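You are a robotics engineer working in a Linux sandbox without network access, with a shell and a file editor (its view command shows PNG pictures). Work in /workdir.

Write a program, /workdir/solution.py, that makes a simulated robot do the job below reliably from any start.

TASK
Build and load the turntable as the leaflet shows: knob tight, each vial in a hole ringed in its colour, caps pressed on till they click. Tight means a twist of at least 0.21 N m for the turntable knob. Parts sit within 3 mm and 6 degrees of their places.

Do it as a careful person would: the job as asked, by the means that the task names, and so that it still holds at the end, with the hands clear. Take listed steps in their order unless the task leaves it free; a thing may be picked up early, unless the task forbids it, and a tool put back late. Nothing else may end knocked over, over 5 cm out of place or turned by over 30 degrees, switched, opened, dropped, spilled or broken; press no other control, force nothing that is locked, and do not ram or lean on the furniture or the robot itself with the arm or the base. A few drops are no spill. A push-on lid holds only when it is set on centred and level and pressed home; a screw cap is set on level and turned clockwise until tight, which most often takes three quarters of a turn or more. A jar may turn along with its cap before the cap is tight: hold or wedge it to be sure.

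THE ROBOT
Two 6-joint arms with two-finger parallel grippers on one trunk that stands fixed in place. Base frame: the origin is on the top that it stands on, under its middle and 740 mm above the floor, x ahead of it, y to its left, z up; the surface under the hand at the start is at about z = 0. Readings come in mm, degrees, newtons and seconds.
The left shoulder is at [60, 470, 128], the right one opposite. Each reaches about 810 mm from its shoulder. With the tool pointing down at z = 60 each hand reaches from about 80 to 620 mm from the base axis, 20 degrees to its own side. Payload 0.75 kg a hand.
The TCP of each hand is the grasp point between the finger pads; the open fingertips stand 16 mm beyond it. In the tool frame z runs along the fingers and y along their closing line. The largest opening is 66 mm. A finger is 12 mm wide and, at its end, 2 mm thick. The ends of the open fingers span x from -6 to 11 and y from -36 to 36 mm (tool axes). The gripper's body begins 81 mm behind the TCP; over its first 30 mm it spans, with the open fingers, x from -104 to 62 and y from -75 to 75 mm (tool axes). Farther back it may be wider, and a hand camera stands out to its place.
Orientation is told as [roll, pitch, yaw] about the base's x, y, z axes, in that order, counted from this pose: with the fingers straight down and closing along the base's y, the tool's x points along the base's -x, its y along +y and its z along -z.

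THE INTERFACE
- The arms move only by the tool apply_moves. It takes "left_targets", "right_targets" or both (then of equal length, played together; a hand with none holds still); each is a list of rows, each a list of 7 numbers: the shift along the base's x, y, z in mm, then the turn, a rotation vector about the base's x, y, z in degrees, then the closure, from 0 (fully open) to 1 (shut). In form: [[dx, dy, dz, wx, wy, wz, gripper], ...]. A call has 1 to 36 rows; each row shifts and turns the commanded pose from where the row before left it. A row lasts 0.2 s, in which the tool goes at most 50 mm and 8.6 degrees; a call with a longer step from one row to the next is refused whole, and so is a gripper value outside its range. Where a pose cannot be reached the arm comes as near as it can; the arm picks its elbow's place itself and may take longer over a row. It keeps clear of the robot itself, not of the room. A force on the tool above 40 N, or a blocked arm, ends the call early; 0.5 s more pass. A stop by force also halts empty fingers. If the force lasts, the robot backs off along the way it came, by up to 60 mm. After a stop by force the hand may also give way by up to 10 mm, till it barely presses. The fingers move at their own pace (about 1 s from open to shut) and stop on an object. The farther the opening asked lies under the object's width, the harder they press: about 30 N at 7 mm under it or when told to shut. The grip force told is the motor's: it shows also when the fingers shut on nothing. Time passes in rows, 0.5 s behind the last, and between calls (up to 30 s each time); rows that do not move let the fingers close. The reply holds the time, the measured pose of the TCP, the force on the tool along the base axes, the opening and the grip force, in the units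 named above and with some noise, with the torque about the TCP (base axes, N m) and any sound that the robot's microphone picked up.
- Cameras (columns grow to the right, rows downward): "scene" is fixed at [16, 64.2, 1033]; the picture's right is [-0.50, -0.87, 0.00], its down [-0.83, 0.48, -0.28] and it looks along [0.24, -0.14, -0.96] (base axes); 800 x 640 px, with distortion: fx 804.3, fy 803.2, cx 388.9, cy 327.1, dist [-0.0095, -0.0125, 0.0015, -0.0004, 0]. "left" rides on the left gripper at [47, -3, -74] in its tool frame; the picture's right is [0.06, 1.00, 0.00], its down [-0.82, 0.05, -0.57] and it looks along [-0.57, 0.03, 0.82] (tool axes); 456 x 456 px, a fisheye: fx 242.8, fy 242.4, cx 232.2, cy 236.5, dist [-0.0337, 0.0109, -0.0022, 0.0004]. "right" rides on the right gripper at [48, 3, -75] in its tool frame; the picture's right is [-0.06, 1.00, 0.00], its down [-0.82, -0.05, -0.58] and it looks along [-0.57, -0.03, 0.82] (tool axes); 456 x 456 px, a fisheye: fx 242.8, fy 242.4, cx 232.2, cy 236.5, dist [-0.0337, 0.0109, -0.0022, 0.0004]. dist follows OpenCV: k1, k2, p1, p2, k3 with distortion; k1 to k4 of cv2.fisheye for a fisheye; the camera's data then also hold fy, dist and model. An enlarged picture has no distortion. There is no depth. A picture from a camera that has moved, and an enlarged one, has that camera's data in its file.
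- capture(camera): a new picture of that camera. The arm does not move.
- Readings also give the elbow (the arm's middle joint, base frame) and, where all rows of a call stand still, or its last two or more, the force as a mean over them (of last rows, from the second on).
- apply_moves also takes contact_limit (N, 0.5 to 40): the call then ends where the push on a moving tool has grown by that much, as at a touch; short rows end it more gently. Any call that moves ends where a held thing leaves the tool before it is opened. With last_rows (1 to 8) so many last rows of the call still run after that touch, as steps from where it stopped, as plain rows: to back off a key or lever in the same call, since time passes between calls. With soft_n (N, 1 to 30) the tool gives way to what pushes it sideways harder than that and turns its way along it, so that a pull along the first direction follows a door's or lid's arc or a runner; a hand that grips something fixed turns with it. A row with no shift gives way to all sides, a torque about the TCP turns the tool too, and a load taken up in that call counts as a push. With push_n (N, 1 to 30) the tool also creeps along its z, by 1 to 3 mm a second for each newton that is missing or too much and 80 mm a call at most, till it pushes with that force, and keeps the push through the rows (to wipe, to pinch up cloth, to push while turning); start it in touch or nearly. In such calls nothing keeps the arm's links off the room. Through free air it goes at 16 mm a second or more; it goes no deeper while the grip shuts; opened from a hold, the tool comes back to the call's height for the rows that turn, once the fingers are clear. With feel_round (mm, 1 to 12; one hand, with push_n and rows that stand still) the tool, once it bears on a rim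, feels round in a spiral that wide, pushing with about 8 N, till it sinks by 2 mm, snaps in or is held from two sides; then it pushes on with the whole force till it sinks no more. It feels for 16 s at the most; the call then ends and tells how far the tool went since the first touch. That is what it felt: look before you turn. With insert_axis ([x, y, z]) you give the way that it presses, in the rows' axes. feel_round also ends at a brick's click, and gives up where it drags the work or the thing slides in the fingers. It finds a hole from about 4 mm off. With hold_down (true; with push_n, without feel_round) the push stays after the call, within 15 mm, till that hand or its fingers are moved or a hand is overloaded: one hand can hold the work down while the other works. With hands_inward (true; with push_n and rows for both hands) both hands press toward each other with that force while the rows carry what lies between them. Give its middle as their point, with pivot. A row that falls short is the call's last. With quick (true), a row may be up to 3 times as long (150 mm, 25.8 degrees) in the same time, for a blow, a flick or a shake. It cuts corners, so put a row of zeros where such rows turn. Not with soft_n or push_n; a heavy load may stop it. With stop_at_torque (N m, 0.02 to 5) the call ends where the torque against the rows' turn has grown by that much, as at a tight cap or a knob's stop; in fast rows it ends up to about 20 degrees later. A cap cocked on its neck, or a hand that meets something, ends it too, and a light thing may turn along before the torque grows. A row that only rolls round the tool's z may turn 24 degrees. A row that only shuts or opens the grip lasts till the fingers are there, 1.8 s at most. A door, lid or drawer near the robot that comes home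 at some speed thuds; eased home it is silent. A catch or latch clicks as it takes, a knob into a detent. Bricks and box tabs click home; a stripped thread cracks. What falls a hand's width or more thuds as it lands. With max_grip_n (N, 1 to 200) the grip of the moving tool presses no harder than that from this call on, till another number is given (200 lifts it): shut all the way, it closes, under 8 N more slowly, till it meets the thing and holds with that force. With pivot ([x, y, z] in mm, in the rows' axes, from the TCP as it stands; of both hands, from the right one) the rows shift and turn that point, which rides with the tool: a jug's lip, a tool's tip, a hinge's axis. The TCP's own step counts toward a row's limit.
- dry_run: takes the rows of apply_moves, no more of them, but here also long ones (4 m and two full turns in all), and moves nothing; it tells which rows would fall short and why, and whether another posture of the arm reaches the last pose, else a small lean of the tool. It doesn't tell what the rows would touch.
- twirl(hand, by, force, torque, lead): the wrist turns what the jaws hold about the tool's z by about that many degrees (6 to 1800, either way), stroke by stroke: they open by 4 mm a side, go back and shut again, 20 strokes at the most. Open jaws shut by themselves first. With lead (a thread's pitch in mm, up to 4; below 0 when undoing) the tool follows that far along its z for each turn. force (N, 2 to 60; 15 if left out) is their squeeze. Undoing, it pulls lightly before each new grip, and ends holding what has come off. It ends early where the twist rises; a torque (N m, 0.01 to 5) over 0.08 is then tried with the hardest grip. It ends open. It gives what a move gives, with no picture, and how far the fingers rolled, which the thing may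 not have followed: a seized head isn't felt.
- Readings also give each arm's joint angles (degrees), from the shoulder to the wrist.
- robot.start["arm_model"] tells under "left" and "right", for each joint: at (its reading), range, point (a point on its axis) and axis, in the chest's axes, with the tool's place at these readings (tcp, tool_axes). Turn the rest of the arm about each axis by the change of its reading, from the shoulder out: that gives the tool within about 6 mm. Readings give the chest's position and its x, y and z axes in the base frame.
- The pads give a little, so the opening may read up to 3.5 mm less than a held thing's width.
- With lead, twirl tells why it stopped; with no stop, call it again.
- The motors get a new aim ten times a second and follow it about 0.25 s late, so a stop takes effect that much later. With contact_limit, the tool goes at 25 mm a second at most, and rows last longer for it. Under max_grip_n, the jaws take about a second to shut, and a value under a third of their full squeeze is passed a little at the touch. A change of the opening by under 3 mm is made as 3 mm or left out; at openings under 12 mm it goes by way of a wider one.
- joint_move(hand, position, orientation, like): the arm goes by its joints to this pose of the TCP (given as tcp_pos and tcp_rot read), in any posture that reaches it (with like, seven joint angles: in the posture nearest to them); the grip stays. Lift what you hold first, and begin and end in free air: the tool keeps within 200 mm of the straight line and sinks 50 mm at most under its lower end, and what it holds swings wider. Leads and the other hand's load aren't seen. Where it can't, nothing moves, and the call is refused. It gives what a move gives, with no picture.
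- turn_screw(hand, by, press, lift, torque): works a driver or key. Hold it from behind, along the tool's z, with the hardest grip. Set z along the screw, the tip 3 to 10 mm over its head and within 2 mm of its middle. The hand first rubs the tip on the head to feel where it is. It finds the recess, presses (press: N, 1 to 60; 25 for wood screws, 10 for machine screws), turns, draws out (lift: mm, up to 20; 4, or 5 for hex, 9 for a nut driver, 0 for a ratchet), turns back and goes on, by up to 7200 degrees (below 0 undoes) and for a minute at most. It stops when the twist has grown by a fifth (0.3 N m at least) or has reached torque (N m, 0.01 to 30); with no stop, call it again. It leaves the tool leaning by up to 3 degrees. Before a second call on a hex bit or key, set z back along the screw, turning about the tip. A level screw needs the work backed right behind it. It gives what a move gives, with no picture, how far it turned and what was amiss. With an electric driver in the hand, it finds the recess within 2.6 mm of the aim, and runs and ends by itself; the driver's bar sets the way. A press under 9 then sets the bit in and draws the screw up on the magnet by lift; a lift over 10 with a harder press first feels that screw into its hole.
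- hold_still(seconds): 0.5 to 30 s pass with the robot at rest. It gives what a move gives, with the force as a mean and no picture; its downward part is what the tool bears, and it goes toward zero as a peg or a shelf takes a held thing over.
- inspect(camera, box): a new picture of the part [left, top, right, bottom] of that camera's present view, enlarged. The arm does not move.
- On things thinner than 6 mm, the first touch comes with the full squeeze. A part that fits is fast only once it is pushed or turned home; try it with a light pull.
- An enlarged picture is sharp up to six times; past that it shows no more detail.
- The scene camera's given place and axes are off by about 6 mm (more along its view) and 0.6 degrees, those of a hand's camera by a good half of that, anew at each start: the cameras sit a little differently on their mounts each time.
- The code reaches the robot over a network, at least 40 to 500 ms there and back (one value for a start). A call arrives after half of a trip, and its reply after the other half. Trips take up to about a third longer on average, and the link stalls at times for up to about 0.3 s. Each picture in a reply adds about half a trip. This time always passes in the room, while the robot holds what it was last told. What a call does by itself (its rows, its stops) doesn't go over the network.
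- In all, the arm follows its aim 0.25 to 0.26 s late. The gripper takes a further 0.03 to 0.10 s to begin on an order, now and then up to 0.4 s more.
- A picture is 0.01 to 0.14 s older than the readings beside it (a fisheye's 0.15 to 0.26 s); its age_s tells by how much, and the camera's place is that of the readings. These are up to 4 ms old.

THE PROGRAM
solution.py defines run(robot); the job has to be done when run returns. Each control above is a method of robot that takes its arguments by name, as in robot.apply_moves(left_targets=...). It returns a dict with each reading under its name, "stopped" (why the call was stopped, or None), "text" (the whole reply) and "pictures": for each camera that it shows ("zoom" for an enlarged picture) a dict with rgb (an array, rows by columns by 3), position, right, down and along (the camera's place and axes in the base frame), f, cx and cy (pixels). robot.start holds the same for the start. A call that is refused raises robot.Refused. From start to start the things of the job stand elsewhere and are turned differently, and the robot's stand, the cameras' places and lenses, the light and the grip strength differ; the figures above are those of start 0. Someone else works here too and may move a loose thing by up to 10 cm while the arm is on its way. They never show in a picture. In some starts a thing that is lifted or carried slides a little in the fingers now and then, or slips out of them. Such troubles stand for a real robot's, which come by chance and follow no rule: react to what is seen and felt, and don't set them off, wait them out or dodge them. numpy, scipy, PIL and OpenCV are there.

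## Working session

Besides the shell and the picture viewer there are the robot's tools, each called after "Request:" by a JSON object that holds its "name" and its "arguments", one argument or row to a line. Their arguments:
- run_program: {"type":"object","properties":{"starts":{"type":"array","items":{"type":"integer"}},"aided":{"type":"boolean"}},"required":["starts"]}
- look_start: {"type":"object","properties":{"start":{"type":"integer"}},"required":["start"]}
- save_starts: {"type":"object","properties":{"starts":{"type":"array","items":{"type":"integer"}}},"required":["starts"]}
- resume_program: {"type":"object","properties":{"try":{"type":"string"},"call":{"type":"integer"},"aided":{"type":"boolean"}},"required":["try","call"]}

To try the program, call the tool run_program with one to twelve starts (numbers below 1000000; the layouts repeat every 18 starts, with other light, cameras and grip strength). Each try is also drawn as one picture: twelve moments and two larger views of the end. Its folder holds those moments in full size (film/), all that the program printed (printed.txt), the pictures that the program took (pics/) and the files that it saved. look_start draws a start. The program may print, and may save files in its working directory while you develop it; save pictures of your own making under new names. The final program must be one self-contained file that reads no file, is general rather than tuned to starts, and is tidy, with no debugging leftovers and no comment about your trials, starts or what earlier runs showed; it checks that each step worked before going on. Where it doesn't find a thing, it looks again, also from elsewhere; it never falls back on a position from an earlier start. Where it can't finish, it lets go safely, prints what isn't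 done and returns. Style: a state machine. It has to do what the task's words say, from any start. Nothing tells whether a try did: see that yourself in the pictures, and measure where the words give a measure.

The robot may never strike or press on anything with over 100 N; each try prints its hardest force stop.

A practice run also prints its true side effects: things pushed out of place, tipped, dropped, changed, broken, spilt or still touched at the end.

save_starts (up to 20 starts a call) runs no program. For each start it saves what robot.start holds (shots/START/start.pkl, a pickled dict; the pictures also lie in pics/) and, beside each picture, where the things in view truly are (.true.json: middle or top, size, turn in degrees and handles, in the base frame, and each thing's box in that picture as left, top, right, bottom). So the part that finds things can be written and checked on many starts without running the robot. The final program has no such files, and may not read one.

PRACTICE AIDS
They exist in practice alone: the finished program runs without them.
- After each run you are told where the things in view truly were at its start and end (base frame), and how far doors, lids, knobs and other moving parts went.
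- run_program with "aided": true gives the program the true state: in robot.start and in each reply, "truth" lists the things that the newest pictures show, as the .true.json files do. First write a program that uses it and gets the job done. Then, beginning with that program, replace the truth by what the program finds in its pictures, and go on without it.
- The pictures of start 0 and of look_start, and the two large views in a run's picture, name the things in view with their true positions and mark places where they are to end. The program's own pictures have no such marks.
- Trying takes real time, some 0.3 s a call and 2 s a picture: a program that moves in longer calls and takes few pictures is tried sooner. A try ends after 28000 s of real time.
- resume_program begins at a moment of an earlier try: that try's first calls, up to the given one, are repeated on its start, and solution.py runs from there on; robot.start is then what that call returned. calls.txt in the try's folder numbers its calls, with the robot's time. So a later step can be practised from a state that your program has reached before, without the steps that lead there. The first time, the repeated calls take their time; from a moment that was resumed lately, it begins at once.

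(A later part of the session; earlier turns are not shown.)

View /workdir/v/b.png

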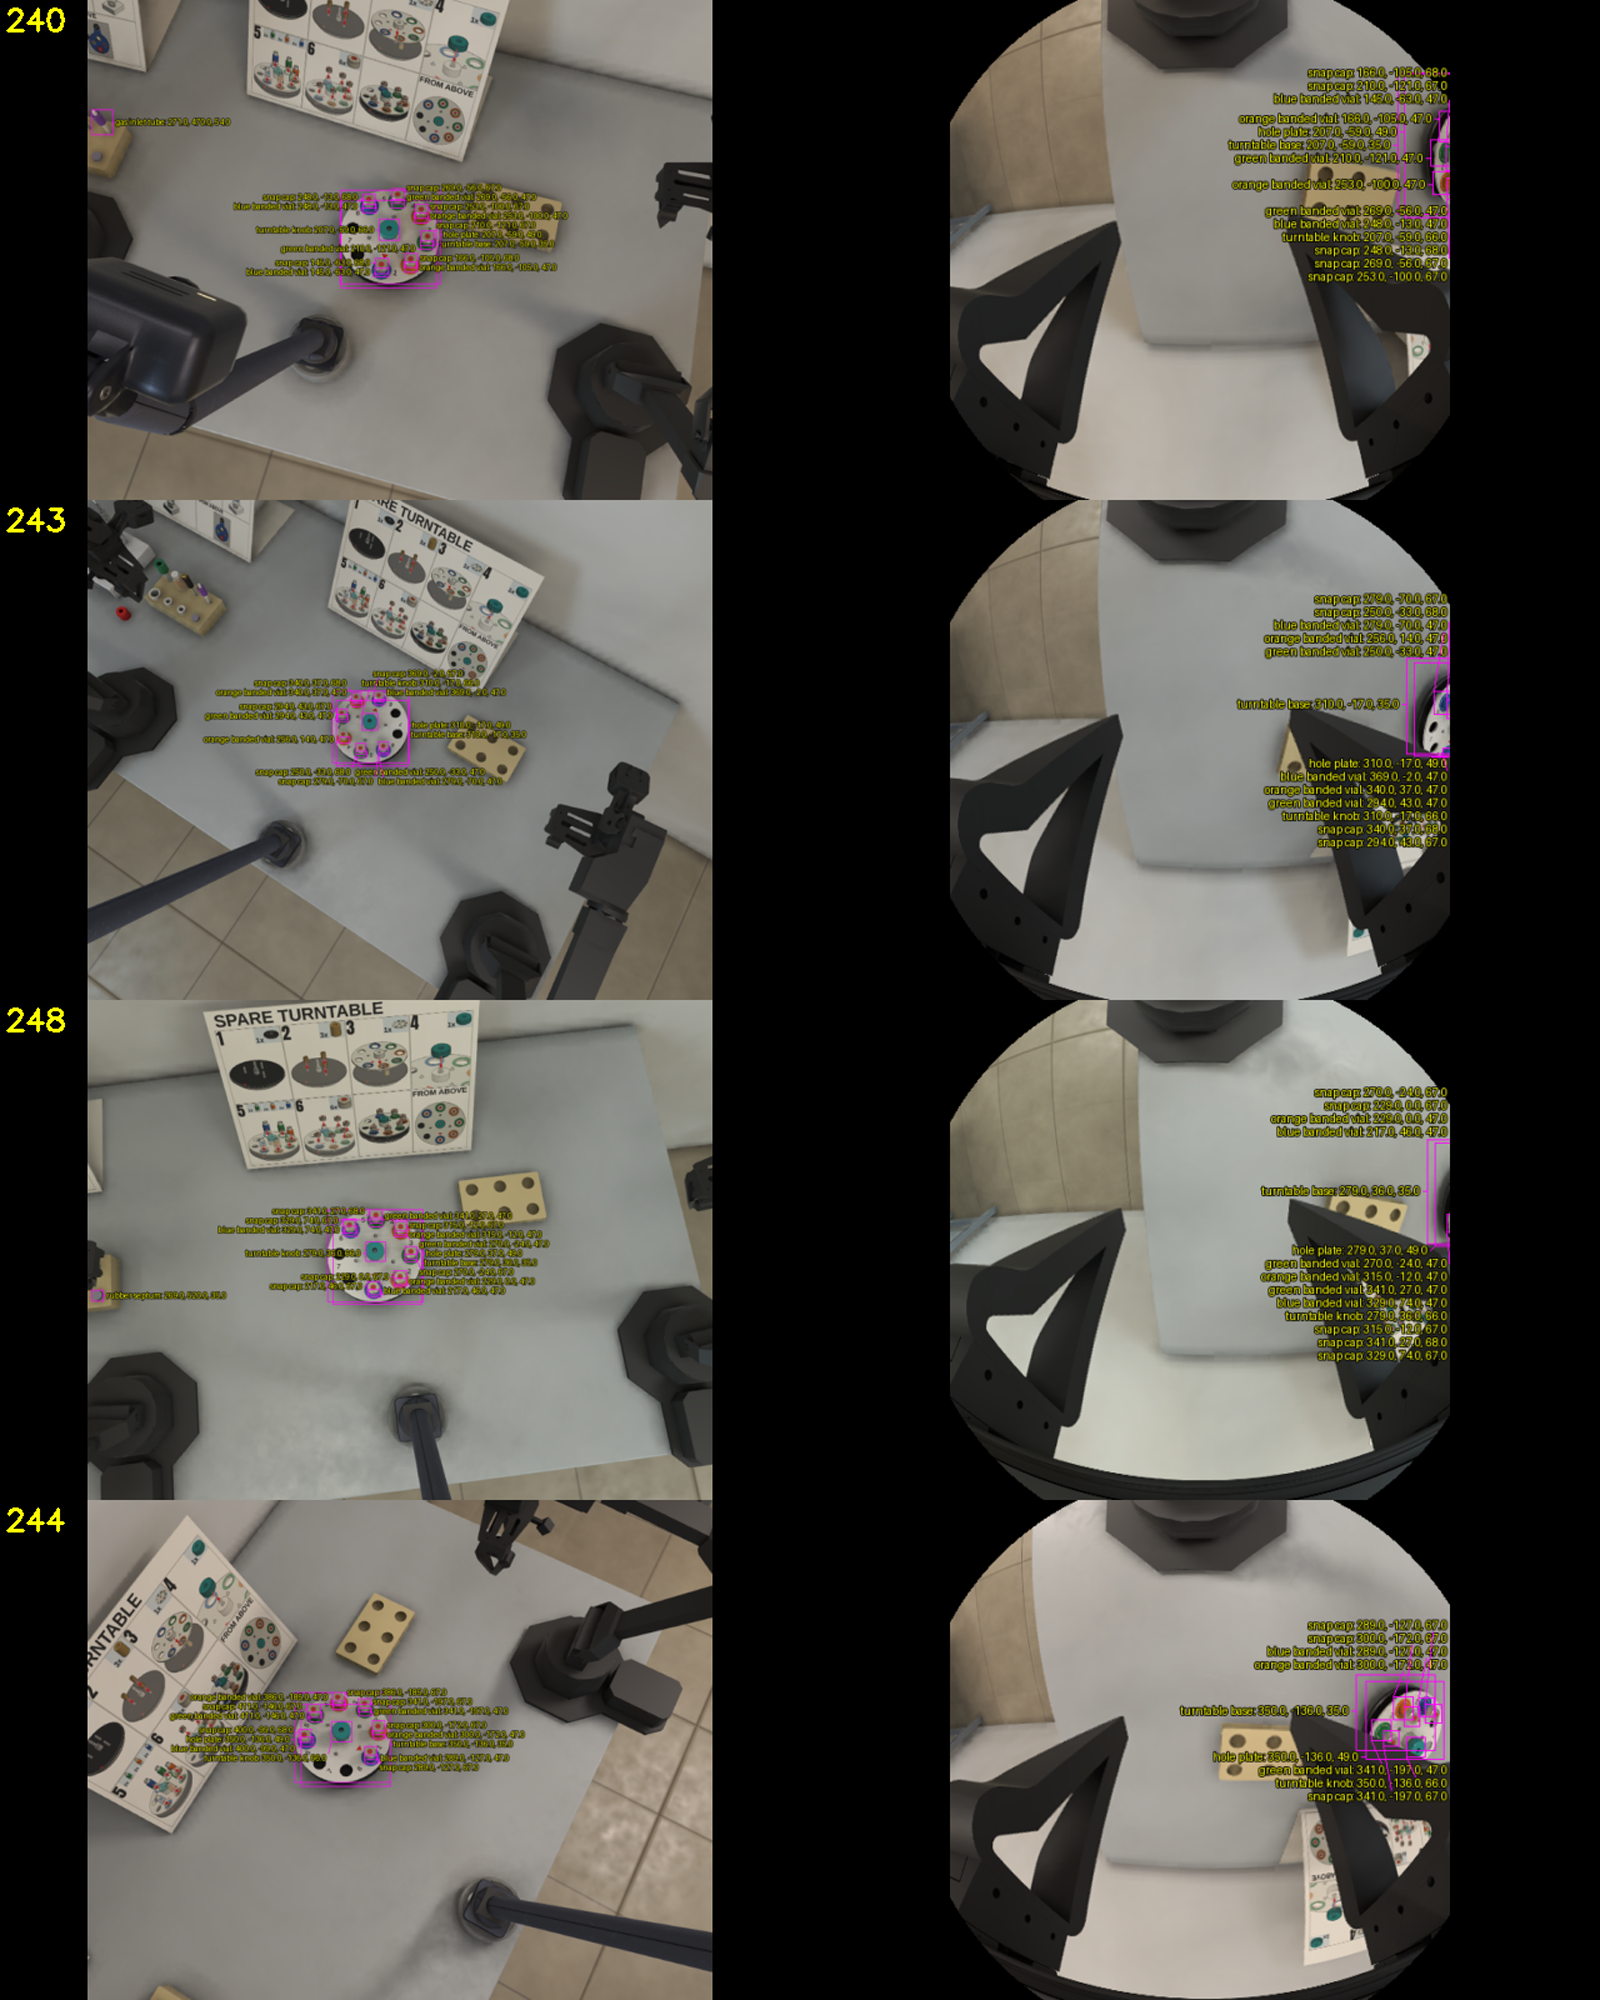

